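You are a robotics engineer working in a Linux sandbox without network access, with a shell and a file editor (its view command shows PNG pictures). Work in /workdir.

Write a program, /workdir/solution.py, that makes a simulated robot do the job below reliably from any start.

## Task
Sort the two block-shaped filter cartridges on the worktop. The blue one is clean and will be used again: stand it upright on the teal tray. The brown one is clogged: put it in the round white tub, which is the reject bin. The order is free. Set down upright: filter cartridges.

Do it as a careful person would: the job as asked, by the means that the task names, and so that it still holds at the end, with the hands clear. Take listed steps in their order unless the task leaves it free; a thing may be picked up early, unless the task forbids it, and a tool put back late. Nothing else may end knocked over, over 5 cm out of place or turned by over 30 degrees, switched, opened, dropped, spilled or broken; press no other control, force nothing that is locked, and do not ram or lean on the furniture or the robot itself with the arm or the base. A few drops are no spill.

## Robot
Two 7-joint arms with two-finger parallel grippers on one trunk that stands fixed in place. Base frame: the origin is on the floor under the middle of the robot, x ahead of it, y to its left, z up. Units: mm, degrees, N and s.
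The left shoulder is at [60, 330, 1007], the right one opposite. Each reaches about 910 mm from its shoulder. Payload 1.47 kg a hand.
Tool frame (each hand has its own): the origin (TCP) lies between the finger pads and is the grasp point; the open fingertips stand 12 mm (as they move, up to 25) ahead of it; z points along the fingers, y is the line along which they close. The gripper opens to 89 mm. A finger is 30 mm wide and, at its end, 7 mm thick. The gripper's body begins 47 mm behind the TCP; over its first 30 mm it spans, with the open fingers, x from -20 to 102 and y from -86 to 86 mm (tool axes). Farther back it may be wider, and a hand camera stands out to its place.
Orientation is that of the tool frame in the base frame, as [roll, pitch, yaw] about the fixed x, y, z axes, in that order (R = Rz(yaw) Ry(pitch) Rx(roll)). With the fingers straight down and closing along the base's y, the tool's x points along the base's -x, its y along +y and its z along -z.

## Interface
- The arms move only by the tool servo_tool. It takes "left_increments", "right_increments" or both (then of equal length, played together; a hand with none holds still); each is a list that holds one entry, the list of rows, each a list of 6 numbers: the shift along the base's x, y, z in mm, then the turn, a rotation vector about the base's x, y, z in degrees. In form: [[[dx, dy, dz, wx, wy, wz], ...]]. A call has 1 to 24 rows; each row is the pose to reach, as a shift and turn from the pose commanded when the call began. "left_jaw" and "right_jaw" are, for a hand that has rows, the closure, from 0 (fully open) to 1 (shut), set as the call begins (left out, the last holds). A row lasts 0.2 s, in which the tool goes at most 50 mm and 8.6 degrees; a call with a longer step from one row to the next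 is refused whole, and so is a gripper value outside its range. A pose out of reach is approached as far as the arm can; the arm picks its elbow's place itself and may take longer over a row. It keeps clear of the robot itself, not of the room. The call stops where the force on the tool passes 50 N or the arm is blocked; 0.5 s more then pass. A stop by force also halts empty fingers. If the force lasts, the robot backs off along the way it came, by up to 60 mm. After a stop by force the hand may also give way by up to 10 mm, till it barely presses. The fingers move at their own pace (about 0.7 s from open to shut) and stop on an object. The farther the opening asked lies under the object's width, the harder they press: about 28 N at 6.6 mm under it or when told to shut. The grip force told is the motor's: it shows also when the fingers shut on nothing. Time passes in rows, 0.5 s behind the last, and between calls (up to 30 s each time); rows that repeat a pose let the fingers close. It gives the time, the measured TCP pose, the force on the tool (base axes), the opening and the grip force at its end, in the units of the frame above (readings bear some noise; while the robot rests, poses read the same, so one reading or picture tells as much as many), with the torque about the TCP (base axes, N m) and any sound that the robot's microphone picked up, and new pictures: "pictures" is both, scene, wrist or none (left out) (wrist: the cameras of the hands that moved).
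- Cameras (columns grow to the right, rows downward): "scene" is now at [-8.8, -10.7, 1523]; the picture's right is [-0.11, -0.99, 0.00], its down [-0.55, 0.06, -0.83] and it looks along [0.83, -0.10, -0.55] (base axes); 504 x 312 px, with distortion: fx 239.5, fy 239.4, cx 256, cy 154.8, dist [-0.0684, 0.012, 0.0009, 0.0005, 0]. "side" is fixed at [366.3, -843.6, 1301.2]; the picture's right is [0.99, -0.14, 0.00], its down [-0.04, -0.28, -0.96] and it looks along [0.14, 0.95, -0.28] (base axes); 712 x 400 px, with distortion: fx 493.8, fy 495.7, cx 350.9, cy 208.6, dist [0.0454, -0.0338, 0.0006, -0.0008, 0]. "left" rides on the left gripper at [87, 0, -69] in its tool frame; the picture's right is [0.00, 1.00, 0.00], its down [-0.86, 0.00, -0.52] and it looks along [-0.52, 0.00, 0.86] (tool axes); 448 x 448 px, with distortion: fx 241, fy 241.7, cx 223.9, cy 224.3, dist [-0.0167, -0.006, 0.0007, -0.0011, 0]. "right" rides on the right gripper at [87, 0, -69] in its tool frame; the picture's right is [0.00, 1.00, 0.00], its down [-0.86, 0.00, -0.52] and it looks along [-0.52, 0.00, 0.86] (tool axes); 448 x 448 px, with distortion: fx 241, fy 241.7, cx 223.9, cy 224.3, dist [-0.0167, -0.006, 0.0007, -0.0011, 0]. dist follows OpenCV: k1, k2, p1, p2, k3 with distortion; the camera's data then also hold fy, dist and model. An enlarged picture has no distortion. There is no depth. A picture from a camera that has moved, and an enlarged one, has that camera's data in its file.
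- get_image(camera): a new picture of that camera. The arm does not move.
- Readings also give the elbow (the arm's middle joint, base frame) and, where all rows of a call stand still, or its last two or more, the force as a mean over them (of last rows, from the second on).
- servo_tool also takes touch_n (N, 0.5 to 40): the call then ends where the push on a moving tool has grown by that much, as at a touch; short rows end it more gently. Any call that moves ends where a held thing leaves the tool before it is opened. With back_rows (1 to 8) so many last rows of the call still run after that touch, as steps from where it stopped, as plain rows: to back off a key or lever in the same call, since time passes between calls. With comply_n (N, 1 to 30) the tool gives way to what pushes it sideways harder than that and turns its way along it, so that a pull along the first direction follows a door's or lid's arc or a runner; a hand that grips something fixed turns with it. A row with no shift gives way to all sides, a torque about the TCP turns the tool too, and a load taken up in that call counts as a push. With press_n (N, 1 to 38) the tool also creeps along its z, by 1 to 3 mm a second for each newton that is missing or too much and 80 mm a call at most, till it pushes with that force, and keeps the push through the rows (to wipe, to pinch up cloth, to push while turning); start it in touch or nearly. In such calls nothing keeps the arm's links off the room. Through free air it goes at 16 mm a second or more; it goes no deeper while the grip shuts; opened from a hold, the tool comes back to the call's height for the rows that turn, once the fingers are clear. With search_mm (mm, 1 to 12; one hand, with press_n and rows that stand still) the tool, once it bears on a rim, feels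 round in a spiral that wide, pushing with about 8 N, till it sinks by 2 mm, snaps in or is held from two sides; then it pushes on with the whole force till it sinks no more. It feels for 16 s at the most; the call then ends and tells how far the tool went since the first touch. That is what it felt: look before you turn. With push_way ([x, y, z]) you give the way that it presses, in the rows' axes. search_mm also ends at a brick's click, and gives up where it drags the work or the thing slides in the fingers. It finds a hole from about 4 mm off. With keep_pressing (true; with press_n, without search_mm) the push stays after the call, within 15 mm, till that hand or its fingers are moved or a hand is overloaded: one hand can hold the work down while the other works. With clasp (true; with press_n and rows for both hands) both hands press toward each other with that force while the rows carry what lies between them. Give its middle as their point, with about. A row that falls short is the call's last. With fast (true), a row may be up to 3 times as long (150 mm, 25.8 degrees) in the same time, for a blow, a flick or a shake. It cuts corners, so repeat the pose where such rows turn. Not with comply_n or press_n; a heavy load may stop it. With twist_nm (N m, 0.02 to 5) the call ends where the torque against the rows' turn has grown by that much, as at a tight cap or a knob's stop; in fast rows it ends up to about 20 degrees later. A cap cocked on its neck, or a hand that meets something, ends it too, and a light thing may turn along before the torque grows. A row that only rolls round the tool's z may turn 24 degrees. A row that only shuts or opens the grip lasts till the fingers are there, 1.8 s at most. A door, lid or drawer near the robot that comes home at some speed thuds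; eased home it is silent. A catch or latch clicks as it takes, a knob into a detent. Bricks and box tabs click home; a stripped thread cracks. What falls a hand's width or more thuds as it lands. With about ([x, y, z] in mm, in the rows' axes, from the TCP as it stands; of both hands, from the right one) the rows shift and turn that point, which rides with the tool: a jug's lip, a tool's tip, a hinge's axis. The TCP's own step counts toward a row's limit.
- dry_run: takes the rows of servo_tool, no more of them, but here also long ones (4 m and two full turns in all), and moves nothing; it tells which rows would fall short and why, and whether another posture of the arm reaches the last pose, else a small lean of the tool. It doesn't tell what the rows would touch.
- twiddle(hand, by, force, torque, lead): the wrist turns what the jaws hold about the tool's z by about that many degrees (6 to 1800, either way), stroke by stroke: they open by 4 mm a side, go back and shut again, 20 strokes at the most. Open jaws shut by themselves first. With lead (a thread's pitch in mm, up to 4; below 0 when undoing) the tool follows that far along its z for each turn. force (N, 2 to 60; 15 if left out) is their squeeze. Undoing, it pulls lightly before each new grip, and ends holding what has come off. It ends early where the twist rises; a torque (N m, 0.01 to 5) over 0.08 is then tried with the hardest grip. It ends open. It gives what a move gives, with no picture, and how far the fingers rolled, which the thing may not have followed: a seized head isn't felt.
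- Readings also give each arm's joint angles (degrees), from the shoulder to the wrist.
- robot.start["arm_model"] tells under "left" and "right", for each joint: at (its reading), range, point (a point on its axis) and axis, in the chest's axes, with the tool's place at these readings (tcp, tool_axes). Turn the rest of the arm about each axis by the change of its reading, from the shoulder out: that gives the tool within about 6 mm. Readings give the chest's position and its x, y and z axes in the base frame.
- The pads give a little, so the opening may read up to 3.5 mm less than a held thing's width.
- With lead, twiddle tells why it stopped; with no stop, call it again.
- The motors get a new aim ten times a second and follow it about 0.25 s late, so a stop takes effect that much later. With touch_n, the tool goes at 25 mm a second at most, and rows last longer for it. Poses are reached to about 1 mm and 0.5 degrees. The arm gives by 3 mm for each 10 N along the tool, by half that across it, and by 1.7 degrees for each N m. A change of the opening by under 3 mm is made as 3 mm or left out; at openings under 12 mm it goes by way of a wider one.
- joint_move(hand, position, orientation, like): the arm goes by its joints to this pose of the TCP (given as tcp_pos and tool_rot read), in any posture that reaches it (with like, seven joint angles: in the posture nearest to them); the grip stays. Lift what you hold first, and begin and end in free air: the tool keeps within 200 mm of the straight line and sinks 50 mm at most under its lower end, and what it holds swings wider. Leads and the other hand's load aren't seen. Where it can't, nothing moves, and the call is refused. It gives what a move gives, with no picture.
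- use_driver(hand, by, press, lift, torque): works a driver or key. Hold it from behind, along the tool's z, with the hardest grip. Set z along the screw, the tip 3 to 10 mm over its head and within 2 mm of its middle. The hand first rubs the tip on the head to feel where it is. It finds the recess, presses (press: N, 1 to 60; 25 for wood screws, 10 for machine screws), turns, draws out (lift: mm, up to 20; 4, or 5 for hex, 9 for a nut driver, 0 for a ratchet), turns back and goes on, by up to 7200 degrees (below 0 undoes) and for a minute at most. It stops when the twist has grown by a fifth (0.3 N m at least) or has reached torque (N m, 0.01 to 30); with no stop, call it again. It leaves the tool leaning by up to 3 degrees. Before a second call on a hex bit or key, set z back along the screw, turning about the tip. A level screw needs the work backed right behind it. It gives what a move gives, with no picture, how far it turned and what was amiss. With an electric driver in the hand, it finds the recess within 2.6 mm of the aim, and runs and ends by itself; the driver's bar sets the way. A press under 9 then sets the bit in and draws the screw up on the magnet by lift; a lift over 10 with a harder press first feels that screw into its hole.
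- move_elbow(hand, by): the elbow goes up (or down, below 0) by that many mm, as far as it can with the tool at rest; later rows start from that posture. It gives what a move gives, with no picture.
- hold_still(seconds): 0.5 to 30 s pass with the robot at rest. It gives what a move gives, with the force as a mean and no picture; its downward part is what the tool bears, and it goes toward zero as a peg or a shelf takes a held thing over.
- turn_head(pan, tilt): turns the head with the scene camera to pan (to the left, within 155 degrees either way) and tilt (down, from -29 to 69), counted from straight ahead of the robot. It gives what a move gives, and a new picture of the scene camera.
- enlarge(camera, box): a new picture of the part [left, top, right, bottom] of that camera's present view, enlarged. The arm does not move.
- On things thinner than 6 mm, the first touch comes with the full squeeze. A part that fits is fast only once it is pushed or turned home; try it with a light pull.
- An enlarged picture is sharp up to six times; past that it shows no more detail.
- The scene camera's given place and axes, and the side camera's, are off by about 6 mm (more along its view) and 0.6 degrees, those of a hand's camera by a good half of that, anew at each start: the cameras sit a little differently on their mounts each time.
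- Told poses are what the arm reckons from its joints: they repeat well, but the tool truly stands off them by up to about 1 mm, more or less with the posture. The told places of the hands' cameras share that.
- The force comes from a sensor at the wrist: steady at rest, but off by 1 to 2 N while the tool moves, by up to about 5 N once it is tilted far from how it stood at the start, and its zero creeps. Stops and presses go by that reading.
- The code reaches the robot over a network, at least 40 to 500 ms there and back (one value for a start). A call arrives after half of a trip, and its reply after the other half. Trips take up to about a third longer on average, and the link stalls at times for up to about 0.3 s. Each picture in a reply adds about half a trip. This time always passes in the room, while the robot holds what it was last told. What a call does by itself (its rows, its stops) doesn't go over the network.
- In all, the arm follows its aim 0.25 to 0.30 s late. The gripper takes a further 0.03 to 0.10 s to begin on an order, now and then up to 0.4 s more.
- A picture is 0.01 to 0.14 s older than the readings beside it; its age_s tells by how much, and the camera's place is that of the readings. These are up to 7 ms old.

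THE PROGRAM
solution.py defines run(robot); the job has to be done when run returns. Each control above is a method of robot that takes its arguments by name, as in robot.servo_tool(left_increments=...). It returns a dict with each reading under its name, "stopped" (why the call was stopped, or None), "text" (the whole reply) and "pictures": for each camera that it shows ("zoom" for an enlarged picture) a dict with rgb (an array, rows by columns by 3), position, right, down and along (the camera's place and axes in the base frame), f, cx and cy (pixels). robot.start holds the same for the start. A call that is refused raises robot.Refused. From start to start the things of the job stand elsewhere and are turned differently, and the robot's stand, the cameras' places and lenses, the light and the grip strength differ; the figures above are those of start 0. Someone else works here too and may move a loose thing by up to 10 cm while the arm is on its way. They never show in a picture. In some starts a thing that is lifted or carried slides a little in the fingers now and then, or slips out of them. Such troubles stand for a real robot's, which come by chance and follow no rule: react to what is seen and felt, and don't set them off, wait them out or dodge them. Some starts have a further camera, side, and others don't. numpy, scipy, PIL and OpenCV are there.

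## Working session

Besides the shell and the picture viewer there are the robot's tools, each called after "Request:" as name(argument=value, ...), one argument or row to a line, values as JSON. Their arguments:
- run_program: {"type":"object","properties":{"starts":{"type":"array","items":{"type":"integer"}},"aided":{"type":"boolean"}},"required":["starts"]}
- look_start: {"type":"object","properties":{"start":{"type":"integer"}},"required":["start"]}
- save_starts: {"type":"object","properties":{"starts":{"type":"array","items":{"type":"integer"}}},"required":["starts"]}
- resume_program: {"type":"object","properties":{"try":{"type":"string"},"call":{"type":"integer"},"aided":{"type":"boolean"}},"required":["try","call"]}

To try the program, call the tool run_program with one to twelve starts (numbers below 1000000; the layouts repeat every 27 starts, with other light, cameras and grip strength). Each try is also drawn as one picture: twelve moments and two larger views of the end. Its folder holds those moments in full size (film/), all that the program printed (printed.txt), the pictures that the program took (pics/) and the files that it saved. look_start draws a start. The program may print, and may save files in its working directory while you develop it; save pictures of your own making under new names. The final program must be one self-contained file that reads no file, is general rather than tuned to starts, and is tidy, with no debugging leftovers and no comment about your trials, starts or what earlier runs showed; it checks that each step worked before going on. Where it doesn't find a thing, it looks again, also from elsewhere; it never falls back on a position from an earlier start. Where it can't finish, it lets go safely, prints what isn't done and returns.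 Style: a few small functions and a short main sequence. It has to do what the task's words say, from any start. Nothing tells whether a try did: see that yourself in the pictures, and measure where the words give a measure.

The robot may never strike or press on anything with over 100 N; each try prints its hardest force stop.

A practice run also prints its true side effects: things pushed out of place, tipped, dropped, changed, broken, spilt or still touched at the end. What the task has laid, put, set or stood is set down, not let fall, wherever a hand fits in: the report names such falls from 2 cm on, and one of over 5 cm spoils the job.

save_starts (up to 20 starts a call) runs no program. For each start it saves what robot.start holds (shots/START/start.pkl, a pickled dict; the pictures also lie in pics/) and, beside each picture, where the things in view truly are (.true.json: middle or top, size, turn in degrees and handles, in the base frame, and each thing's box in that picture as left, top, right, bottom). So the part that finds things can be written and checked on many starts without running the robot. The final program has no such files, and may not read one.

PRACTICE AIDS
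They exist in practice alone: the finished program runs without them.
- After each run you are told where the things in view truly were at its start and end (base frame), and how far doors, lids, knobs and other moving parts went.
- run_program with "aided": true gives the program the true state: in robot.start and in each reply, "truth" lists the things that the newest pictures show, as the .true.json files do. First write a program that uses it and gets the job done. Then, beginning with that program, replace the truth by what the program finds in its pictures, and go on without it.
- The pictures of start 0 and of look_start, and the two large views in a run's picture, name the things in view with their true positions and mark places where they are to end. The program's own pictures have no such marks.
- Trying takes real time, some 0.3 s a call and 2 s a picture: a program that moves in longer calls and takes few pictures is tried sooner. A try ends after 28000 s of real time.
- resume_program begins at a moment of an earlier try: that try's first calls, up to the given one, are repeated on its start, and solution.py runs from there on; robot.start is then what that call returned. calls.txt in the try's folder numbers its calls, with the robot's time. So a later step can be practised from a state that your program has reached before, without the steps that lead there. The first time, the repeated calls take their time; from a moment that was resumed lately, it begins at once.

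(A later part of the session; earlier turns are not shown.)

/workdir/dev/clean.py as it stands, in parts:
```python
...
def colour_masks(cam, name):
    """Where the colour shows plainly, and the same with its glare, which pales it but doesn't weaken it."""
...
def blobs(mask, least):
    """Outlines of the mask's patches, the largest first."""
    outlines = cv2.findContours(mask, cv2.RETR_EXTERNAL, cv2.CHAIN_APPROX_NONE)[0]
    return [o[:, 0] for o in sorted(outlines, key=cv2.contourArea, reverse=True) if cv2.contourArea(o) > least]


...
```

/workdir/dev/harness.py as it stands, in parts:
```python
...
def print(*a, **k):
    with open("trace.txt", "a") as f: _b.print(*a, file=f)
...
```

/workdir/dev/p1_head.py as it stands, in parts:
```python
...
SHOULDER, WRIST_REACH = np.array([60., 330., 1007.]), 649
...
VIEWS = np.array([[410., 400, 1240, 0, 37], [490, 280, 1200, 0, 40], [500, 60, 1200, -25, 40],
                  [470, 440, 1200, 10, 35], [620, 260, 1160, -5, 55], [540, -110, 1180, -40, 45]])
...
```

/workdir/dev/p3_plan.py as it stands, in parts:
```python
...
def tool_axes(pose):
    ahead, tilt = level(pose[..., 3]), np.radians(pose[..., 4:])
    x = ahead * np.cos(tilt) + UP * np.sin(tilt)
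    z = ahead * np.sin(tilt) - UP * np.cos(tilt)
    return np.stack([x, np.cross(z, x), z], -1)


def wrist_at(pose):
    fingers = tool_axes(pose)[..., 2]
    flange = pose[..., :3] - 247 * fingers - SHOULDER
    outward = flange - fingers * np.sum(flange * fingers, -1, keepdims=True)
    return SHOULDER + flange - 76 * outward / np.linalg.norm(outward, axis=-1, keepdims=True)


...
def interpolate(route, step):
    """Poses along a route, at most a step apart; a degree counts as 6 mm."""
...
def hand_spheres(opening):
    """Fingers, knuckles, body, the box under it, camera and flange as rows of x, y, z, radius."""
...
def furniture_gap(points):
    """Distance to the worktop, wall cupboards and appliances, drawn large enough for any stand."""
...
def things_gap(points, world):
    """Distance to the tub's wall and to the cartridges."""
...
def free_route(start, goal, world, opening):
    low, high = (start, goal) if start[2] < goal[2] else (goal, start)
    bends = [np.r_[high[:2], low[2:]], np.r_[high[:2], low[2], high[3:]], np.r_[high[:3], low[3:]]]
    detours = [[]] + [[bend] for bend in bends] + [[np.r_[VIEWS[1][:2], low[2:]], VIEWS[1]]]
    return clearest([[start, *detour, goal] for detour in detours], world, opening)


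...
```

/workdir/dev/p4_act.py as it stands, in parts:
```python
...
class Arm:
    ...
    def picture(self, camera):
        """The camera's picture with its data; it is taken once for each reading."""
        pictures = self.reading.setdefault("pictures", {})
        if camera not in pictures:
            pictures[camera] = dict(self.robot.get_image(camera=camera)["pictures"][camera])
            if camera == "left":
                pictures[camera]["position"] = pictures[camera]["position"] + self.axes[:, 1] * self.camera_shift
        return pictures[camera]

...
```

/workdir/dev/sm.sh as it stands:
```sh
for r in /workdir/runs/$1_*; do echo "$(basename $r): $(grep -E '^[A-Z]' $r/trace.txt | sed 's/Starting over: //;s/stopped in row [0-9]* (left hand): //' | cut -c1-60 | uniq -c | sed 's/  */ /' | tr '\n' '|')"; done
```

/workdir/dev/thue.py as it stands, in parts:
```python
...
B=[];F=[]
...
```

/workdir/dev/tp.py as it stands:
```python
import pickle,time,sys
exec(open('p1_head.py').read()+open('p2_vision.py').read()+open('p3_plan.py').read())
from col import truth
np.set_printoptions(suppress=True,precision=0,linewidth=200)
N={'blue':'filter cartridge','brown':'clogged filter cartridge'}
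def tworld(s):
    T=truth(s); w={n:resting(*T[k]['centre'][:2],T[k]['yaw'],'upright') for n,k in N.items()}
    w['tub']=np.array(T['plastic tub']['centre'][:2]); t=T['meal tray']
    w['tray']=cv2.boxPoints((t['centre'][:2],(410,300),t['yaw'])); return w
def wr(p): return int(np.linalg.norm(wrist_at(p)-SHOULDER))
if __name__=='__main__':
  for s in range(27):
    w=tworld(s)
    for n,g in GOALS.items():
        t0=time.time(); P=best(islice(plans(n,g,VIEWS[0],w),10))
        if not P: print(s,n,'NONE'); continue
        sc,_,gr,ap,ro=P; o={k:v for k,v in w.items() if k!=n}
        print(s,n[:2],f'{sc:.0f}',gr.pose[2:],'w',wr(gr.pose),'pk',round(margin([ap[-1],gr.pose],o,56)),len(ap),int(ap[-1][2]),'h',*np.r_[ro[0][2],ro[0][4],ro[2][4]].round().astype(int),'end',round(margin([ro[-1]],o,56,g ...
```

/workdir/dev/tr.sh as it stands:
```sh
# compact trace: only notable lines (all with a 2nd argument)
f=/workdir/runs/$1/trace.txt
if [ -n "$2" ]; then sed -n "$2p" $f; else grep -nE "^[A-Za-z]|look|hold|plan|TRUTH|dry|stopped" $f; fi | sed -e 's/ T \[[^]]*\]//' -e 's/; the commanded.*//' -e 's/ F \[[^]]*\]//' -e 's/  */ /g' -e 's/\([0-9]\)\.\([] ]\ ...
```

```bash
cd /workdir/dev; sh sm.sh 014
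```

```text
014_start1:  1 DROPPED at [ 504.  409. 1136.   10.   14.]| 1 test drop.| 1 the held thing left the tool; the commanded pose is now the | 21 can't find the tub or the brown.| 1 Not done: the blue cartridge wasn't seen standing upright at| 1 Not done: the brown cartridge wasn't seen standing upright a|
014_start23:  1 DROPPED at [ 491.  336. 1136.    1.   25.]| 1 test drop.|
014_start39:  1 DROPPED at [ 465.  252. 1156.  -11.   15.]| 1 test drop.| 1 the brown cartridge isn't under the hand.| 3 there is no cartridge in sight that the hand can get at.| 1 Not done: the brown cartridge wasn't seen standing upright a|
014_start40:  1 DROPPED at [ 585.  293. 1156.   -4.   33.]| 1 test drop.| 1 the blue cartridge slid in the fingers and was set down for | 1 the brown cartridge slid in the fingers and was set down for|
014_start43:  1 DROPPED at [ 622.  246. 1112.   -8.   49.]| 1 test drop.|
014_start45:  1 DROPPED at [ 511.  229. 1137.  -13.   15.]| 1 test drop.| 2 the brown cartridge slid in the fingers and was set down for| 1 the held thing left the tool; the commanded pose is now the |
014_start48:  1 DROPPED at [ 597.  206. 1129.  -13.   52.]| 1 test drop.| 1 the brown cartridge has slid too far to be lowered into the | 1 the brown cartridge slid in the fingers and was set down for|
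014_start52:  1 DROPPED at [ 635.  230. 1090.  -10.   43.]| 1 test drop.|
```

```bash
cd /workdir; sh dev/tr.sh 014_start1 | sed -n '/DROPPED/,$p' | cut -c1-150 | head -30; sed -n '/left the tool/,$p' runs/014_start1/trace.txt | grep servo | head -4 | cut -c1-160; echo; sh dev/tr.sh 014_start39 | sed -n '/DROPPED/,$p' | cut -c1-150 | grep -v "hold\|TRUTH.*[1-8].)$" | head -50
```

```text
35:DROPPED at [ 504 409 1136 10 14]
36:Starting over: test drop.
39: look tub [-6 0] tray [12 10] blue up [-4 -1 0] 0 brown on edge [-4 1 0] -90
40: plan blue->tray 78 [467 471 987 57 25] 2 [ 464 467 1036 57 25] [ 667 -14 1036 -30 25] 1.6s
45: look blue up [-1 -1 0] 0 tub [-6 0]
46: plan blue->tray 83 [470 471 987 57 25] 2 [ 467 466 1036 57 25] [ 667 -14 1036 -30 25] 1.2s
48: look blue up [-1 -1 0] 0
52: hold True [ 7.2 -0 -26.6] err [-0 -1 1] cam 4.2
54: hold True [ 7 -0 -26.6] err [-1 -1 -0] cam 4.2
55: look tray [12 11]
56: 86.8 servo [ 504 379 1036] J [-30 -23 27 134 -7 48 42] E [ 9 274 1295] o 0.0 22.7 stopped in row 5 (left hand): the held thing left the tool
57: TRUTH blue ([508.0, 430.0, 928.0], 37.0, 89)
58:Starting over: stopped in row 5 (left hand): the held thing left the tool
60: TRUTH blue ([508.0, 431.0, 927.0], 37.0, 90)
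63: look tub [-6 0] tray [12 11] blue flat [-4 0 0] -37 brown on edge [-4 1 0] 90
64: plan blue->tray 17 [495 442 936 126 -20] 2 [ 493 446 1024 126 -20] [ 665 -12 1024 -29 70] 0.9s
71: look blue flat [ 1 -1 0] -37 tub [-2 -2]
72: dry: left hand would fall short: row 7, 8, 9, 10 (row 7: joint 2, 7 at its end (1 is at the shoulder); short by 11.0 mm and 46.0 degrees; another 
73: plan blue->worktop 20 [502 439 936 -53 30] 2 [ 498 444 1017 -53 30] [ 521 313 1017 -46 -45] 0.6s
82: look blue flat [-2 1 0] -37 tub [-4 0]
83: plan blue->worktop 33 [487 458 936 -53 30] 2 [ 483 463 1037 -53 30] [ 515 311 1037 -91 -60] 0.6s
85: look blue flat [-1 0 0] -37
89: TRUTH blue ([504.0, 434.0, 961.0], 37.0, 90)
90: hold True [ -0 -9.2 -31.9] err [-1 2 0] cam 2.8
92: TRUTH blue ([504.0, 433.0, 1023.0], 37.0, 94)
93: hold True [ -0 -17.1 -33.2] err [-1 2 -4] cam 2.8
95: TRUTH blue ([504.0, 403.0, 1015.0], 29.0, 113)
97: TRUTH blue ([504.0, 373.0, 1004.0], 20.0, 138)
99: TRUTH blue ([505.0, 347.0, 999.0], 10.0, 161)
101: TRUTH blue ([513.0, 322.0, 1002.0], 0.0, 177)
  86.8 servo [ 504  379 1036] J [-30 -23  27 134  -7  48  42] E [   9  274 1295] F [0.1, -0.7, 0.8] T [0.04, 0.04, 0.03] o 0.0 22.7 stopped in row 5 (left hand)
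  88.3 servo [ 503  379 1095] J [-29 -24  25 125  -6  57  39] E [   3  273 1294] F [0.2, -0.4, 0.1] T [0.05, 0.03, 0.04] o 0.0 22.8 
  89.7 servo [ 464  388 1156] J [-21 -36  12 129   0  57  14] E [ -59  273 1274] F [0.3, -1.1, 0.5] T [0.11, 0.09, 0.1] o 0.0 22.8 
  91.1 servo [ 410  400 1240] J [ -9 -45  -4 124   5  65 -14] E [-109  307 1251] F [0.5, -1.0, 1.6] T [0.09, 0.2, 0.11] o 0.0 22.9 

36:DROPPED at [ 465 252 1156 -11 15]
37:Starting over: test drop.
40: look tub [ 1 -1] tray [ 6 -10] blue up [ 1 -1 0] -0 brown flat [ 1 -3 0] 20
41: plan blue->tray 49 [459 348 987 -18 15] 2 [ 456 349 1036 -18 15] [ 468 -236 1036 -54 15] 2.4s
44: look blue up [ 1 -1 0] 0 tub [ 1 -1]
45: plan blue->tray 51 [459 348 987 -18 15] 2 [ 456 349 1036 -18 15] [ 468 -236 1036 -54 15] 1.4s
47: look blue up [ 1 -1 0] 0
54: look tray [ 6 -9]
61: look tray [-35 -7]
64: look tray [-42 -5]
67: 104.1 servo [ 479 -230 993] J [ 31 39 35 68 -25 64 12] E [ 231 191 1207] o 34.0 27.7 stopped in row 14 (left hand): the force on the tool changed 
70: look blue up [-0 -2 -5] 1
76: look tub [ 1 -1] tray [ 6 -10] blue up [ 7 -13 -5] -2 brown flat [ 1 -3 0] 20
77: plan brown->worktop 65 [458 166 936 71 30] 2 [ 456 160 1037 71 30] [ 465 329 1037 89 -60] 2.6s
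84: look brown flat [-1 -1 0] 20 tub [-3 -1]
85: plan brown->worktop 70 [456 167 936 70 30] 2 [ 454 161 1037 70 30] [ 465 329 1037 89 -60] 2.6s
87: look brown flat [-1 -1 0] 20
91: TRUTH brown ([466.0, 194.0, 962.0], -20.0, 90)
94: TRUTH brown ([466.0, 195.0, 1028.0], -20.0, 90)
103: TRUTH brown ([465.0, 319.0, 1003.0], -2.0, 0)
106: TRUTH brown ([466.0, 321.0, 1004.0], -2.0, 0)
110: TRUTH brown ([465.0, 321.0, 982.0], -1.0, 0)
111: 166.9 servo [466 330 994] J [-26 5 -2 120 49 94 45] E [ 128 365 1295] o 84.0 27.7 stopped in row 13 (left hand): the force on the tool changed by
112: TRUTH brown ([466.0, 321.0, 960.0], -2.0, 1)
114: TRUTH brown ([466.0, 321.0, 960.0], -2.0, 0)
116: look [brown MISSING]
117: look tub [-3 -1] tray [ 6 -10] blue up [ 1 -49 -5] -4 brown up [-3 -4 0] 1
118: plan NONE ['brown']
123: look [tub MISSING] brown up [-0 -0 0] 1
129: 202.5 servo [ 457 320 1038] J [ 9 -32 -7 141 -5 51 4] E [ -46 354 1284] o 0.0 22.1 stopped in row 16 (left hand): the force on the tool changed b
131: TRUTH brown ([475.0, 354.0, 927.0], 2.0, 90)
136: look tub [ 1 -3] tray [ 6 -10] blue up [ 7 -12 -5] -3 brown flat [ 1 -3 0] -2
137: plan brown->worktop 67 [475 373 936 -88 45] 3 [ 475 382 1027 -88 45] [ 473 476 1027 -25 -45] 3.0s
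147: look brown flat [-0 -3 0] -2 tub [-3 -3]
148: plan brown->worktop 71 [474 373 936 -88 45] 2 [ 473 383 1027 -88 45] [ 473 476 1027 -25 -45] 2.4s
150: TRUTH brown ([545.0, 370.0, 927.0], 3.0, 90)
151: look brown flat [-1 -2 0] -3
152:Starting over: the brown cartridge isn't under the hand.
162: look tub [ 1 -3] tray [ 6 -10] blue up [ 7 -13 -5] -2 brown flat [ 0 -2 0] -3
163: plan brown->worktop 66 [544 390 936 -87 45] 3 [ 544 399 1027 -87 45] [ 523 476 1027 -27 -45] 0.9s
170: look brown flat [-0 -1 0] -3 tub [-1 -1]
171: plan brown->worktop 70 [544 390 936 -87 45] 2 [ 543 400 1027 -87 45] [ 523 476 1027 -27 -45] 0.8s
173: look brown flat [-0 -2 0] -3
177: TRUTH brown ([544.0, 380.0, 962.0], 3.0, 90)
180: TRUTH brown ([544.0, 380.0, 1019.0], 3.0, 90)
191: TRUTH brown ([511.0, 482.0, 1007.0], 63.0, 0)
194: TRUTH brown ([483.0, 437.0, 1007.0], 84.0, 0)
196: TRUTH brown ([460.0, 400.0, 1005.0], 100.0, 0)
199: TRUTH brown ([474.0, 439.0, 1018.0], 81.0, 0)
201: TRUTH brown ([486.0, 470.0, 1017.0], 65.0, 0)
```

```bash
cd /workdir; sh dev/tr.sh 014_start1 102,122 | cut -c1-150; sh dev/tr.sh 014_start39 113,119 | cut -c1-150; sh dev/tr.sh 014_start39 | tail -12 | cut -c1-150;  sh dev/tr.sh 014_start39 186,215 | grep servo| cut -c1-150
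```

```text
 141.4 servo [ 514 303 1038] J [ 25 11 4 106 -51 99 -52] E [ 154 282 1285] o 84.0 27.6 
 TRUTH blue ([515.0, 319.0, 1003.0], -1.0, 173)
 hold False [ -0 -20.2 -33.5] err [-0 6 2] cam 2.8
 143.5 servo [ 491 252 1039] J [ 28 25 4 84 -39 118 -41] E [ 209 246 1251] o 84.0 27.6 
 TRUTH blue ([486.0, 267.0, 1003.0], 20.0, 173)
 145.0 servo [ 476 223 1038] J [ 29 33 2 71 -31 129 -34] E [ 237 228 1224] o 84.0 28.2 
 TRUTH blue ([467.0, 236.0, 1003.0], 32.0, 173)
 hold False [ -0 -21.4 -33.6] err [-3 5 2] cam 2.8
 146.4 servo [ 476 222 1038] J [ 30 33 2 70 -31 130 -34] E [ 238 227 1223] o 84.0 27.7 
 148.1 servo [ 476 223 1018] J [ 29 34 2 73 -30 127 -32] E [ 239 228 1222] o 84.0 27.8 
 TRUTH blue ([468.0, 235.0, 978.0], 32.0, 175)
 150.8 servo [ 477 222 1001] J [ 29 34 2 75 -29 125 -31] E [ 241 228 1220] o 84.0 27.5 stopped in row 11 (left hand): the force on the tool changed by
 TRUTH blue ([469.0, 235.0, 961.0], 32.0, 175)
 152.4 servo [ 477 222 1001] J [ 29 34 2 75 -29 125 -31] E [ 241 228 1220] o 88.7 0.0 
 154.1 servo [ 477 222 1095] J [ 31 34 2 61 -34 137 -40] E [ 238 223 1220] o 88.7 0.0 
 look [blue MISSING]
 look [tub MISSING] [brown MISSING] tray [12 10] blue up [ 1 9 -1] 1
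 look [tub MISSING] [brown MISSING]
 look [tub MISSING] [brown MISSING]
 look [tub MISSING] [brown MISSING]
 look [tub MISSING] [brown MISSING]
 168.6 servo [466 330 994] J [-26 5 -2 120 49 94 45] E [ 128 365 1295] o 88.8 0.0 
 TRUTH brown ([466.0, 321.0, 960.0], -2.0, 0)
 170.4 servo [ 464 330 1095] J [-26 -1 -3 111 50 104 56] E [ 102 354 1301] o 88.8 0.0 
 look [brown MISSING]
 look tub [-3 -1] tray [ 6 -10] blue up [ 1 -49 -5] -4 brown up [-3 -4 0] 1
 plan NONE ['brown']
 175.7 servo [ 465 323 1095] J [-23 -7 1 110 38 95 64] E [ 75 335 1304] o 56.0 0.1 
233: look [brown MISSING]
234: look [brown MISSING]
235: plan NONE ['brown']
236:Starting over: there is no cartridge in sight that the hand can get at.
237: look [brown MISSING] tub [-1 -1] tray [ 6 -10] blue up [ 7 -13 -5] -2
238: look [brown MISSING]
239: look [brown MISSING]
240: look [brown MISSING]
241: look [brown MISSING]
242: look [brown MISSING]
243: look [brown MISSING]
244:Not done: the brown cartridge wasn't seen standing up at its place, the tub.
 285.3 servo [ 528 449 1028] J [ 8 6 -19 100 -8 80 -58] E [ 140 335 1294] o 84.0 27.7 
 287.4 servo [ 524 466 1027] J [ 10 22 -20 82 -15 101 -45] E [ 215 321 1261] o 84.0 27.8 
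 288.9 servo [ 520 478 1027] J [ 9 36 -22 65 -16 116 -43] E [ 270 318 1217] o 84.0 27.8 
 291.1 servo [ 492 435 1027] J [ 8 36 -24 64 -4 125 -25] E [ 270 324 1218] o 84.0 27.8 
 292.7 servo [ 469 401 1026] J [ 8 30 -26 72 7 125 -9] E [ 251 325 1236] o 84.0 27.8 
 295.0 servo [ 483 437 1038] J [ 10 33 -25 67 -6 124 -28] E [ 260 318 1227] o 84.0 27.7 
 296.7 servo [ 495 466 1037] J [ 11 30 -23 72 -16 116 -40] E [ 248 313 1237] o 84.0 28.0 
 298.4 servo [ 494 467 1017] J [ 11 30 -23 76 -16 113 -38] E [ 247 313 1238] o 84.0 28.1 
 303.0 servo [495 467 980] J [ 11 31 -22 80 -15 108 -37] E [ 251 313 1234] o 84.0 27.7 stopped in row 20 (left hand): the force on the tool changed by
 304.7 servo [495 467 980] J [ 11 31 -22 80 -15 108 -37] E [ 251 313 1234] o 88.8 0.1 
 306.6 servo [ 456 485 1076] J [ 11 22 -24 78 -20 118 -42] E [ 213 321 1262] o 88.8 0.1 
 307.5 servo [ 449 487 1095] J [ 11 20 -24 77 -21 120 -43] E [ 207 322 1265] o 88.8 0.0 
```

```bash
cd /workdir/dev; cat > d1.py <<'EOF'
exec(open('tp.py').read().split("if __name__")[0])
def parts(route,o,op=88):
    P=interpolate(route,8); a=tool_axes(P).swapaxes(1,2); sp=hand_spheres(op); W=wrist_at(P)
    pts=np.concatenate([P[:,None,:3]+sp[:,:3]@a,W[:,None]],1); r=np.r_[sp[:,3],55]
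    f=furniture_gap(pts)-r; st=np.linalg.norm(W-SHOULDER,axis=1); t=things_gap(pts,o)-r
    i,j=np.unravel_index(f.argmin(),f.shape)
    return f"F{f.min():.0f}({j},{pts[i,j].round()}) T{t.min():.0f} R{st.min():.0f}-{st.max():.0f}"
if __name__=='__main__':
  for s,p in ((1,[477,222,1095,-58,-60]),(12,[464,330,1095,89,-60]),(12,[449,487,1095,-25,-45])):
    w=tworld(s); del w['blue'],w['brown']; p=np.array(p,float); print(parts([p],w), free_route(p,VIEWS[0],w,88)[0])
    g=VIEWS[0]
    for d in ([],[np.r_[g[:2],p[2:]]],[np.r_[g[:2],p[2],g[3:]]],[np.r_[g[:3],p[3:]]]): print('   ',parts([p,*d,g],w))
EOF
python3 d1.py
```

```text
F64(30,[ 523.   10. 1236.]) T146 R607-607 0.4306030050722711
    F-37(29,[ 567.  172. 1352.]) T142 R414-607
    F0(29,[ 530.  268. 1313.]) T105 R414-607
    F-16(29,[ 547.  209. 1329.]) T127 R285-607
    F-18(29,[ 548.  160. 1332.]) T142 R414-607
F78(30,[ 393.  552. 1207.]) T72 R447-447 -12.554477570459355
    F-32(29,[ 511.  487. 1345.]) T72 R414-543
    F-37(29,[ 472.  531. 1353.]) T72 R414-532
    F-12(29,[ 509.  462. 1325.]) T72 R285-509
    F-66(29,[ 434.  611. 1394.]) T72 R414-602
F8(30,[ 558.  360. 1292.]) T114 R574-574 -16.052020785339437
    F-34(29,[ 564.  425. 1349.]) T114 R414-574
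    F-15(29,[ 545.  347. 1333.]) T68 R414-574
    F-17(29,[ 549.  429. 1330.]) T114 R285-574
    F-60(29,[ 590.  349. 1379.]) T113 R414-631
```

```bash
cd /workdir; for f in runs/0{09,10,11,12,14}*/trace.txt; do b=$(grep "TRUTH blue" $f | tail -1 | grep -E ", (1[0-9][0-9]|[4-9][0-9])\)"); c=$(grep "TRUTH brown" $f | tail -1| grep -E ", (1[0-9][0-9]|[4-9][0-9])\)"); [ -n "$b$c" ] && echo $f $b $c; done; cd dev; python3 - <<'EOF'
import pickle,json,glob
L=pickle.load(open('../runs/014_start1/log.pkl','rb'))
print(L[-1]['known'])
for t in L[2]['truth']:
    if 'cartr' in t['name']: print(t)
EOF
```

```text
runs/009_start24/trace.txt TRUTH brown ([440.0, 411.0, 964.0], 178.0, 180)
runs/010_start1/trace.txt TRUTH blue ([557.0, 514.0, 953.0], 56.0, 90)
runs/011_start1/trace.txt TRUTH brown ([413.0, 438.0, 927.0], 121.0, 90)
runs/012_start32/trace.txt TRUTH brown ([464.0, 401.0, 960.0], 55.0, 180)
runs/012_start39/trace.txt TRUTH brown ([81.0, 222.0, 782.0], 62.0, 90)
runs/014_start1/trace.txt TRUTH blue ([469.0, 235.0, 961.0], 32.0, 175) TRUTH brown ([392.0, 353.0, 952.0], 108.0, 90)
runs/014_start43/trace.txt TRUTH brown ([467.0, 320.0, 960.0], 89.0, 180)
runs/014_start48/trace.txt TRUTH brown ([806.0, 162.0, 964.0], 167.0, 180)
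runs/014_start52/trace.txt TRUTH brown ([515.0, 162.0, 960.0], -155.0, 179)
{'blue': ([469.0, 235.0, 961.0], 32.0, 175), 'tray': ([661.0, -27.0, 920.0], 26.0, 0), 'brown': ([392.0, 353.0, 952.0], 108.0, 90), 'tub': ([700.0, 440.0, 980.0], -6.0, 0)}
{'name': 'filter cartridge', 'centre': [475.0, 478.0, 960.0], 'size': [84.0, 34.0, 100.0], 'yaw': 57.0, 'tilt': 0, 'foot_top_z': [910.0, 1010.0]}
{'name': 'clogged filter cartridge', 'centre': [507.0, 303.0, 960.0], 'size': [84.0, 34.0, 100.0], 'yaw': -39.0, 'tilt': 0, 'foot_top_z': [910.0, 1010.0]}
```

View /workdir/runs/014_start1/film.png

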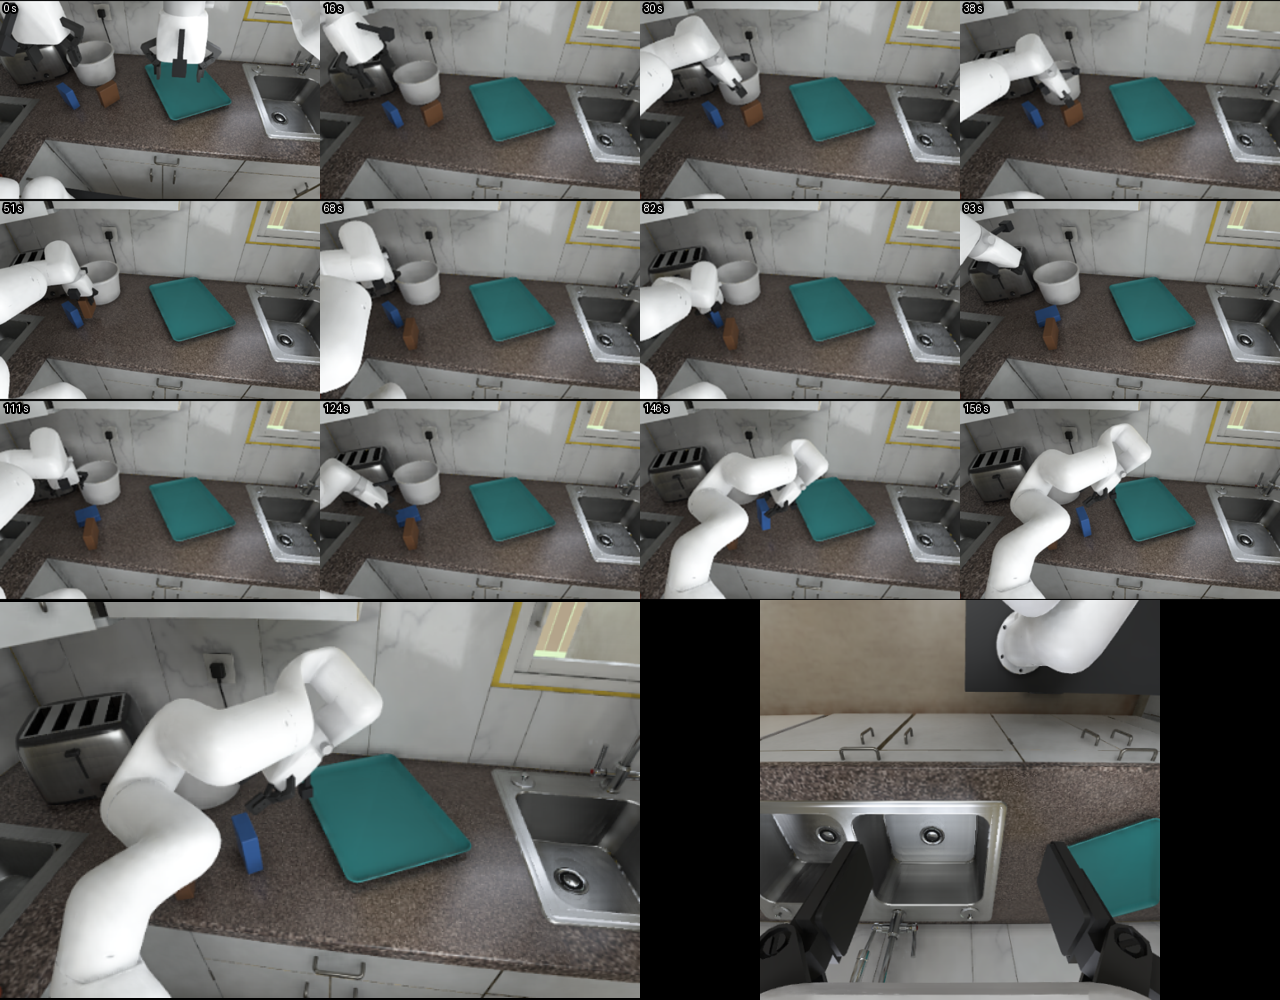

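```bash
cd /workdir/dev; cat > d2.py <<'EOF'
exec(open('tp.py').read().split("if __name__")[0])
L=[r for r in pickle.load(open('../runs/014_start1/log.pkl','rb')) if 'left' in r['pictures']]
ims=[]
for i,r in enumerate(L):
    c=r['pictures']['left']; B=blobs(colour_masks(c,'blue')[0],2500)
    if B and r['known']['blue'][2] not in (): 
        x,y=B[0].mean(0).astype(int); x=np.clip(x,110,338); y=np.clip(y,110,338); im=c['rgb'][y-110:y+110,x-110:x+110,::-1].copy()
        im=(255*(im/255.)**.7).astype(np.uint8); cv2.putText(im,f"{i} t{r['known']['blue'][2]}",(2,12),0,.45,(0,0,255)); ims.append(im)
print(len(ims)); ims=ims[:2]+ims[-10:]; ims+=[ims[0]*0]*(-len(ims)%6)
cv2.imwrite('a.png',np.vstack([np.hstack(ims[i:i+6]) for i in range(0,len(ims),6)]))
EOF
python3 d2.py
```

```text
16
```

View /workdir/dev/a.png

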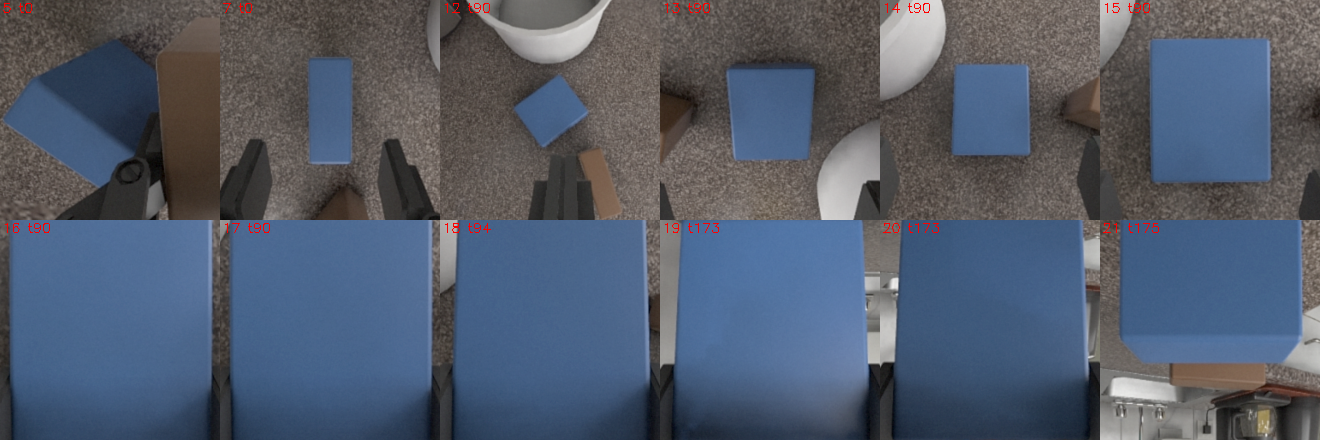

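```bash
cd /workdir/dev; cat p1_head.py p2_vision.py
```

```text
"""Sort two filter cartridges: the blue one onto the teal tray, the brown one into the white tub.

The left arm does the work. A pose is [x, y, z, heading, tilt]: the fingers lean from straight down
by the tilt toward the heading and close along a level line, with the hand camera on the upper side.
The world is a dict of what was last seen of "blue", "brown", "tray" and "tub"; under "placed" it names
the cartridges that were set down at their goals rather than fell there. Units: mm, degrees.
"""
from collections import namedtuple
from itertools import islice, product

import cv2
import numpy as np
from scipy.optimize import least_squares
from scipy.spatial.transform import Rotation

GOALS = {"blue": "tray", "brown": "tub"}
ROUNDS = 24

# The workplace.
WORKTOP, FLOOR, RIM = 910, 914.5, 1050  # heights: the worktop, the tray's and tub's floor, the tub's rim
TUB_OUTER, TUB_INNER, TUB_FOOT = 113, 103, 97  # radii
TRAY = np.array([306., 416.])
CARTRIDGE, BEVEL = np.array([84., 34., 100.]), 2.5  # width, thickness, height; its rounded edges
CORNERS = np.array(list(product((-.5, .5), repeat=3))) * CARTRIDGE
SURFACE = np.array(list(product((-.5, 0, .5), (-.5, .5), (-.5, 0, .5)))) * CARTRIDGE
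RESTS = {"upright": np.eye(3),
         "on edge": np.array([[0., 0, 1], [0, 1, 0], [-1, 0, 0]]),
         "flat": np.array([[0., 0, 1], [1, 0, 0], [0, 1, 0]])}
COLOURS = {"blue": (204, 240, .38), "brown": (14, 33, .27), "tray": (160, 200, .25)}  # hues, least saturation
GRID = np.stack(np.meshgrid(np.arange(200, 1060, 2.), np.arange(-600, 760, 2.), indexing="ij"), -1)
WAYS = np.stack([np.cos(np.arange(36) * np.pi / 18), np.sin(np.arange(36) * np.pi / 18)])
UP = np.array([0., 0., 1.])

# The robot.
SHOULDER, WRIST_REACH = np.array([60., 330., 1007.]), 649
FULL_OPENING, READY_OPENING = 88.7, 56
HOVER, NEAR = 1095, 1052  # heights at which the empty hand clears the tub, and the cartridges
TIGHT, AMPLE = 3, 25  # the least room that a move may leave, and the most that counts
FREE, LOADED, GENTLE, CREEP = 37, 25, 6, 2.2  # speeds, in mm a row
UPRIGHT_GRIPS = [(tilt, offset, depth + max(tilt - 45, 0) / 3) for depth in (23, 15) for tilt, offset in
                 [(5, 0), (15, 4), (25, 7), (30, 9), (35, 10), (38, 11), (45, 14), (55, 17), (55, 30), (70, 22), (70, 36)]]
LYING_GRIPS = [(-30, -17, 20), (-20, -14, 20), (0, 0, 20), (0, 25, 20), (15, 5, 20), (30, 12, 20), (30, 32, 20),
               (45, 22, 20), (45, 38, 20), (55, 25, 20), (70, 36, 20)]
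RIGHT_PARKED = np.array([200., -480., 1280.])
VIEWS = np.array([[410., 400, 1240, 0, 37], [490, 280, 1200, 0, 40], [500, 60, 1200, -25, 40],
                  [470, 440, 1200, 10, 35], [620, 260, 1160, -5, 55], [540, -110, 1180, -40, 45]])

Cartridge = namedtuple("Cartridge", "centre axes rest")
Grasp = namedtuple("Grasp", "name pose opening held")  # held: the cartridge in the tool's frame
Plan = namedtuple("Plan", "score goal grasp approach delivery")


class Trouble(Exception):
    """A step didn't work out."""


class Stuck(Trouble):
    """There is no step to take."""

# ---------------------------------------------------------------- seeing

def project(cam, points):
    """Pixels of points in the base frame; those outside the lens's field land off the picture."""
    offset = points - cam["position"]
    depth = np.maximum(offset @ cam["along"], 1)
    u, v = offset @ cam["right"] / depth, offset @ cam["down"] / depth
    k1, k2, p1, p2, _ = cam["dist"]
    r2 = np.minimum(u * u + v * v, 2.5)
    scale = 1 + k1 * r2 + k2 * r2 * r2
    bent = np.stack([u * scale + 2 * p1 * u * v + p2 * (r2 + 2 * u * u),
                     v * scale + 2 * p2 * u * v + p1 * (r2 + 2 * v * v)], -1)
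    return bent * [cam["f"], cam["fy"]] + [cam["cx"] - .5, cam["cy"] - .5]


def from_above(cam, image, height):
    """The image laid on the level plane at this height, one value for each point of GRID."""
    pixels = project(cam, np.dstack([GRID, np.full(GRID.shape[:2], height)])).astype(np.float32)
    return cv2.remap(image, pixels, None, cv2.INTER_LINEAR)


def colour_masks(cam, name):
    """Where the colour shows plainly, and the same with its glare, which pales it but doesn't weaken it."""
    rgb = cv2.GaussianBlur(cam["rgb"].astype(np.float32), (0, 0), .8) + 1
    grey = rgb.mean(2)
    white = (grey > np.percentile(grey, 40)) & (rgb.max(2) < 245) & (np.ptp(rgb, axis=2) < .3 * grey)
    if white.sum() > 500:
        rgb /= np.median(rgb[white] / grey[white, None], 0)
    hue, saturation, value = cv2.split(cv2.cvtColor(rgb, cv2.COLOR_RGB2HSV))
    low, high, least = COLOURS[name]
    plain = (hue > low) & (hue < high) & (saturation > least) & (value > 22)
    strength = saturation * value
    usual = np.median(strength[plain]) if plain.any() else np.inf
    glossy = plain | (hue > low - 8) & (hue < high + 3) & (strength > .55 * usual)
    return [cv2.morphologyEx(m.astype(np.uint8), cv2.MORPH_OPEN, np.ones((3, 3), np.uint8)) for m in (plain, glossy)]


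def blobs(mask, least):
    """Outlines of the mask's patches, the largest first."""
    outlines = cv2.findContours(mask, cv2.RETR_EXTERNAL, cv2.CHAIN_APPROX_NONE)[0]
    return [o[:, 0] for o in sorted(outlines, key=cv2.contourArea, reverse=True) if cv2.contourArea(o) > least]


def resting(x, y, yaw, rest):
    c, s = np.cos(np.radians(yaw)), np.sin(np.radians(yaw))
    axes = np.array([[c, -s, 0], [s, c, 0], [0, 0, 1]]) @ RESTS[rest]
    return Cartridge(np.array([x, y, WORKTOP + np.abs(axes[2]) @ CARTRIDGE / 2]), axes, rest)


def corners(cartridge):
    return cartridge.centre + CORNERS @ cartridge.axes.T


def silhouette(cam, cartridge):
    """The least and the most that a cartridge's outline extends along WAYS, in pixels.

    Faces seen at a grazing angle lose their colour, so they may be missing from the outline.
    """
    points = cartridge.centre + CORNERS * (1 - 2 * BEVEL / CARTRIDGE) @ cartridge.axes.T
    sight = (cam["position"] - points) @ cartridge.axes
    sure = (sight * np.sign(CORNERS)).max(1) > .45 * np.linalg.norm(sight, axis=1)
    rounding = BEVEL * cam["f"] / np.maximum((points - cam["position"]) @ cam["along"], 1)
    reach = project(cam, points) @ WAYS + rounding[:, None]
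    return reach[sure | ~sure.any()].max(0), reach.max(0)


def fit_cartridge(cam, outline, rest):
    """The cartridge in this rest that matches an outline best, after its misfit relative to its size."""
    extent = (outline @ WAYS).max(0)
    u, v = (outline.mean(0) - [cam["cx"], cam["cy"]]) / cam["f"]
    ray = cam["along"] + u * cam["right"] + v * cam["down"]
    x, y, _ = cam["position"] + ray * (resting(0, 0, 0, rest).centre[2] + 10 - cam["position"][2]) / min(ray[2], -.01)
    if not (230 < x < 1000 and -550 < y < 650):
        return np.inf, None

    def misfit(q):
        return np.r_[extent + q[3] - np.clip(extent + q[3], *silhouette(cam, resting(*q[:3], rest))), 4 * q[3]]

    def score(fit):
        unseen = np.abs(silhouette(cam, resting(*fit.x[:3], rest))[1] - extent).mean()
        pixels = np.abs(fit.fun).mean() + .08 * unseen
        return (pixels if rest == "upright" else 1.3 * pixels + .15) / np.sqrt(cv2.contourArea(outline))

    fit = min((least_squares(misfit, [x, y, yaw, 0], loss="soft_l1", max_nfev=25) for yaw in (0, 45, 90, 135)), key=score)
    return score(fit), resting(*fit.x[:3], rest)


def find_cartridge(cam, name):
    limits = np.array(cam["rgb"].shape[1::-1]) - 2
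    outlines = [o for mask in colour_masks(cam, name) for o in blobs(mask, 80)[:3] if ((o > 1) & (o < limits)).all()]
    fits = [fit_cartridge(cam, outline, rest) for outline in outlines for rest in RESTS]
    misfit, cartridge = min(fits, key=lambda fit: fit[0], default=(np.inf, None))
    return cartridge if misfit < .035 else None


def find_held(cam, grasp, tcp, axes):
    """The held cartridge's middle in the tool's frame, judged by the end that is clear of the hand."""
    def misfit(centre, extent):
        cartridge = Cartridge(tcp + axes @ centre, axes @ grasp.held.axes, None)
        return (extent - np.clip(extent, *silhouette(cam, cartridge)))[WAYS[1] < -.01]

    for outline in blobs(colour_masks(cam, grasp.name)[0], 2500)[:1]:
        fit = least_squares(misfit, grasp.held.centre, loss="soft_l1", args=((outline @ WAYS).max(0),))
        if np.abs(fit.fun).mean() < 3:
            return fit.x
    return None


def find_tray(cam):
    """The tray's corners in the base frame, if enough of it shows."""
    patches = blobs(from_above(cam, colour_masks(cam, "tray")[0], FLOOR + 10), 400)
    if not patches:
        return None
    columns, rows = np.vstack(patches).T
    outline = cv2.convexHull(GRID[rows, columns].astype(np.float32))
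    box = cv2.minAreaRect(outline)
    whole = np.abs(np.sort(box[1]) - TRAY).max() < 35 and cv2.contourArea(outline) > .65 * TRAY.prod()
    return cv2.boxPoints(box) if whole else None


def circle_evidence(cam, height, radius, bright_inside=True):
    """For each point of GRID, the share of a level circle about it that shows as an edge."""
    light = np.log(cv2.GaussianBlur(cam["rgb"].astype(np.float32).mean(2), (0, 0), .7) + 10)
    plane = cv2.GaussianBlur(from_above(cam, light, height), (0, 0), 1)
    seen = cv2.erode(from_above(cam, np.ones(light.shape, np.uint8), height), np.ones((13, 13), np.uint8))
    slope = np.stack(np.gradient(plane), -1) * seen[..., None] * (-1. if bright_inside else 1.)
    slope /= np.linalg.norm(slope, axis=2, keepdims=True) + .015
    angles = np.radians(np.arange(0, 360, 4))
    total = np.zeros(plane.shape)
    for way in np.stack([np.cos(angles), np.sin(angles)], 1):
        edge = np.maximum(slope @ way, 0) ** 2
        total += np.roll(edge ** 4, tuple(np.round(-way * radius / 2).astype(int)), (0, 1))
    return total / len(angles)


def find_tub(cam):
    rim = circle_evidence(cam, RIM, TUB_OUTER) + circle_evidence(cam, RIM, TUB_INNER, False)
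    foot = circle_evidence(cam, WORKTOP, TUB_FOOT)
    evidence = cv2.GaussianBlur(rim + cv2.dilate(foot, np.ones((5, 5), np.uint8)), (0, 0), 1)
    best = np.unravel_index(evidence.argmax(), evidence.shape)
    return GRID[best] if evidence[best] > .3 else None


def find(cam, name):
    if name in GOALS:
        return find_cartridge(cam, name)
    return find_tub(cam) if name == "tub" else find_tray(cam)


def depth_in(tray, point):
    return cv2.pointPolygonTest(tray, (float(point[0]), float(point[1])), True)


def is_sorted(name, world):
    if name not in world["placed"] or not {name, GOALS[name]} <= set(world) or world[name].rest != "upright":
        return False
    if GOALS[name] == "tub":
        return np.linalg.norm(world[name].centre[:2] - world["tub"]) < TUB_FOOT
    return depth_in(world["tray"], world[name].centre) > 55


def unsorted(world):
    return [name for name in GOALS if not is_sorted(name, world)]


def in_the_open(world):
    """The things to keep an eye on: all but a cartridge that stands in the tub."""
    return ["tub", "tray"] + [name for name in GOALS if GOALS[name] != "tub" or not is_sorted(name, world)]
```

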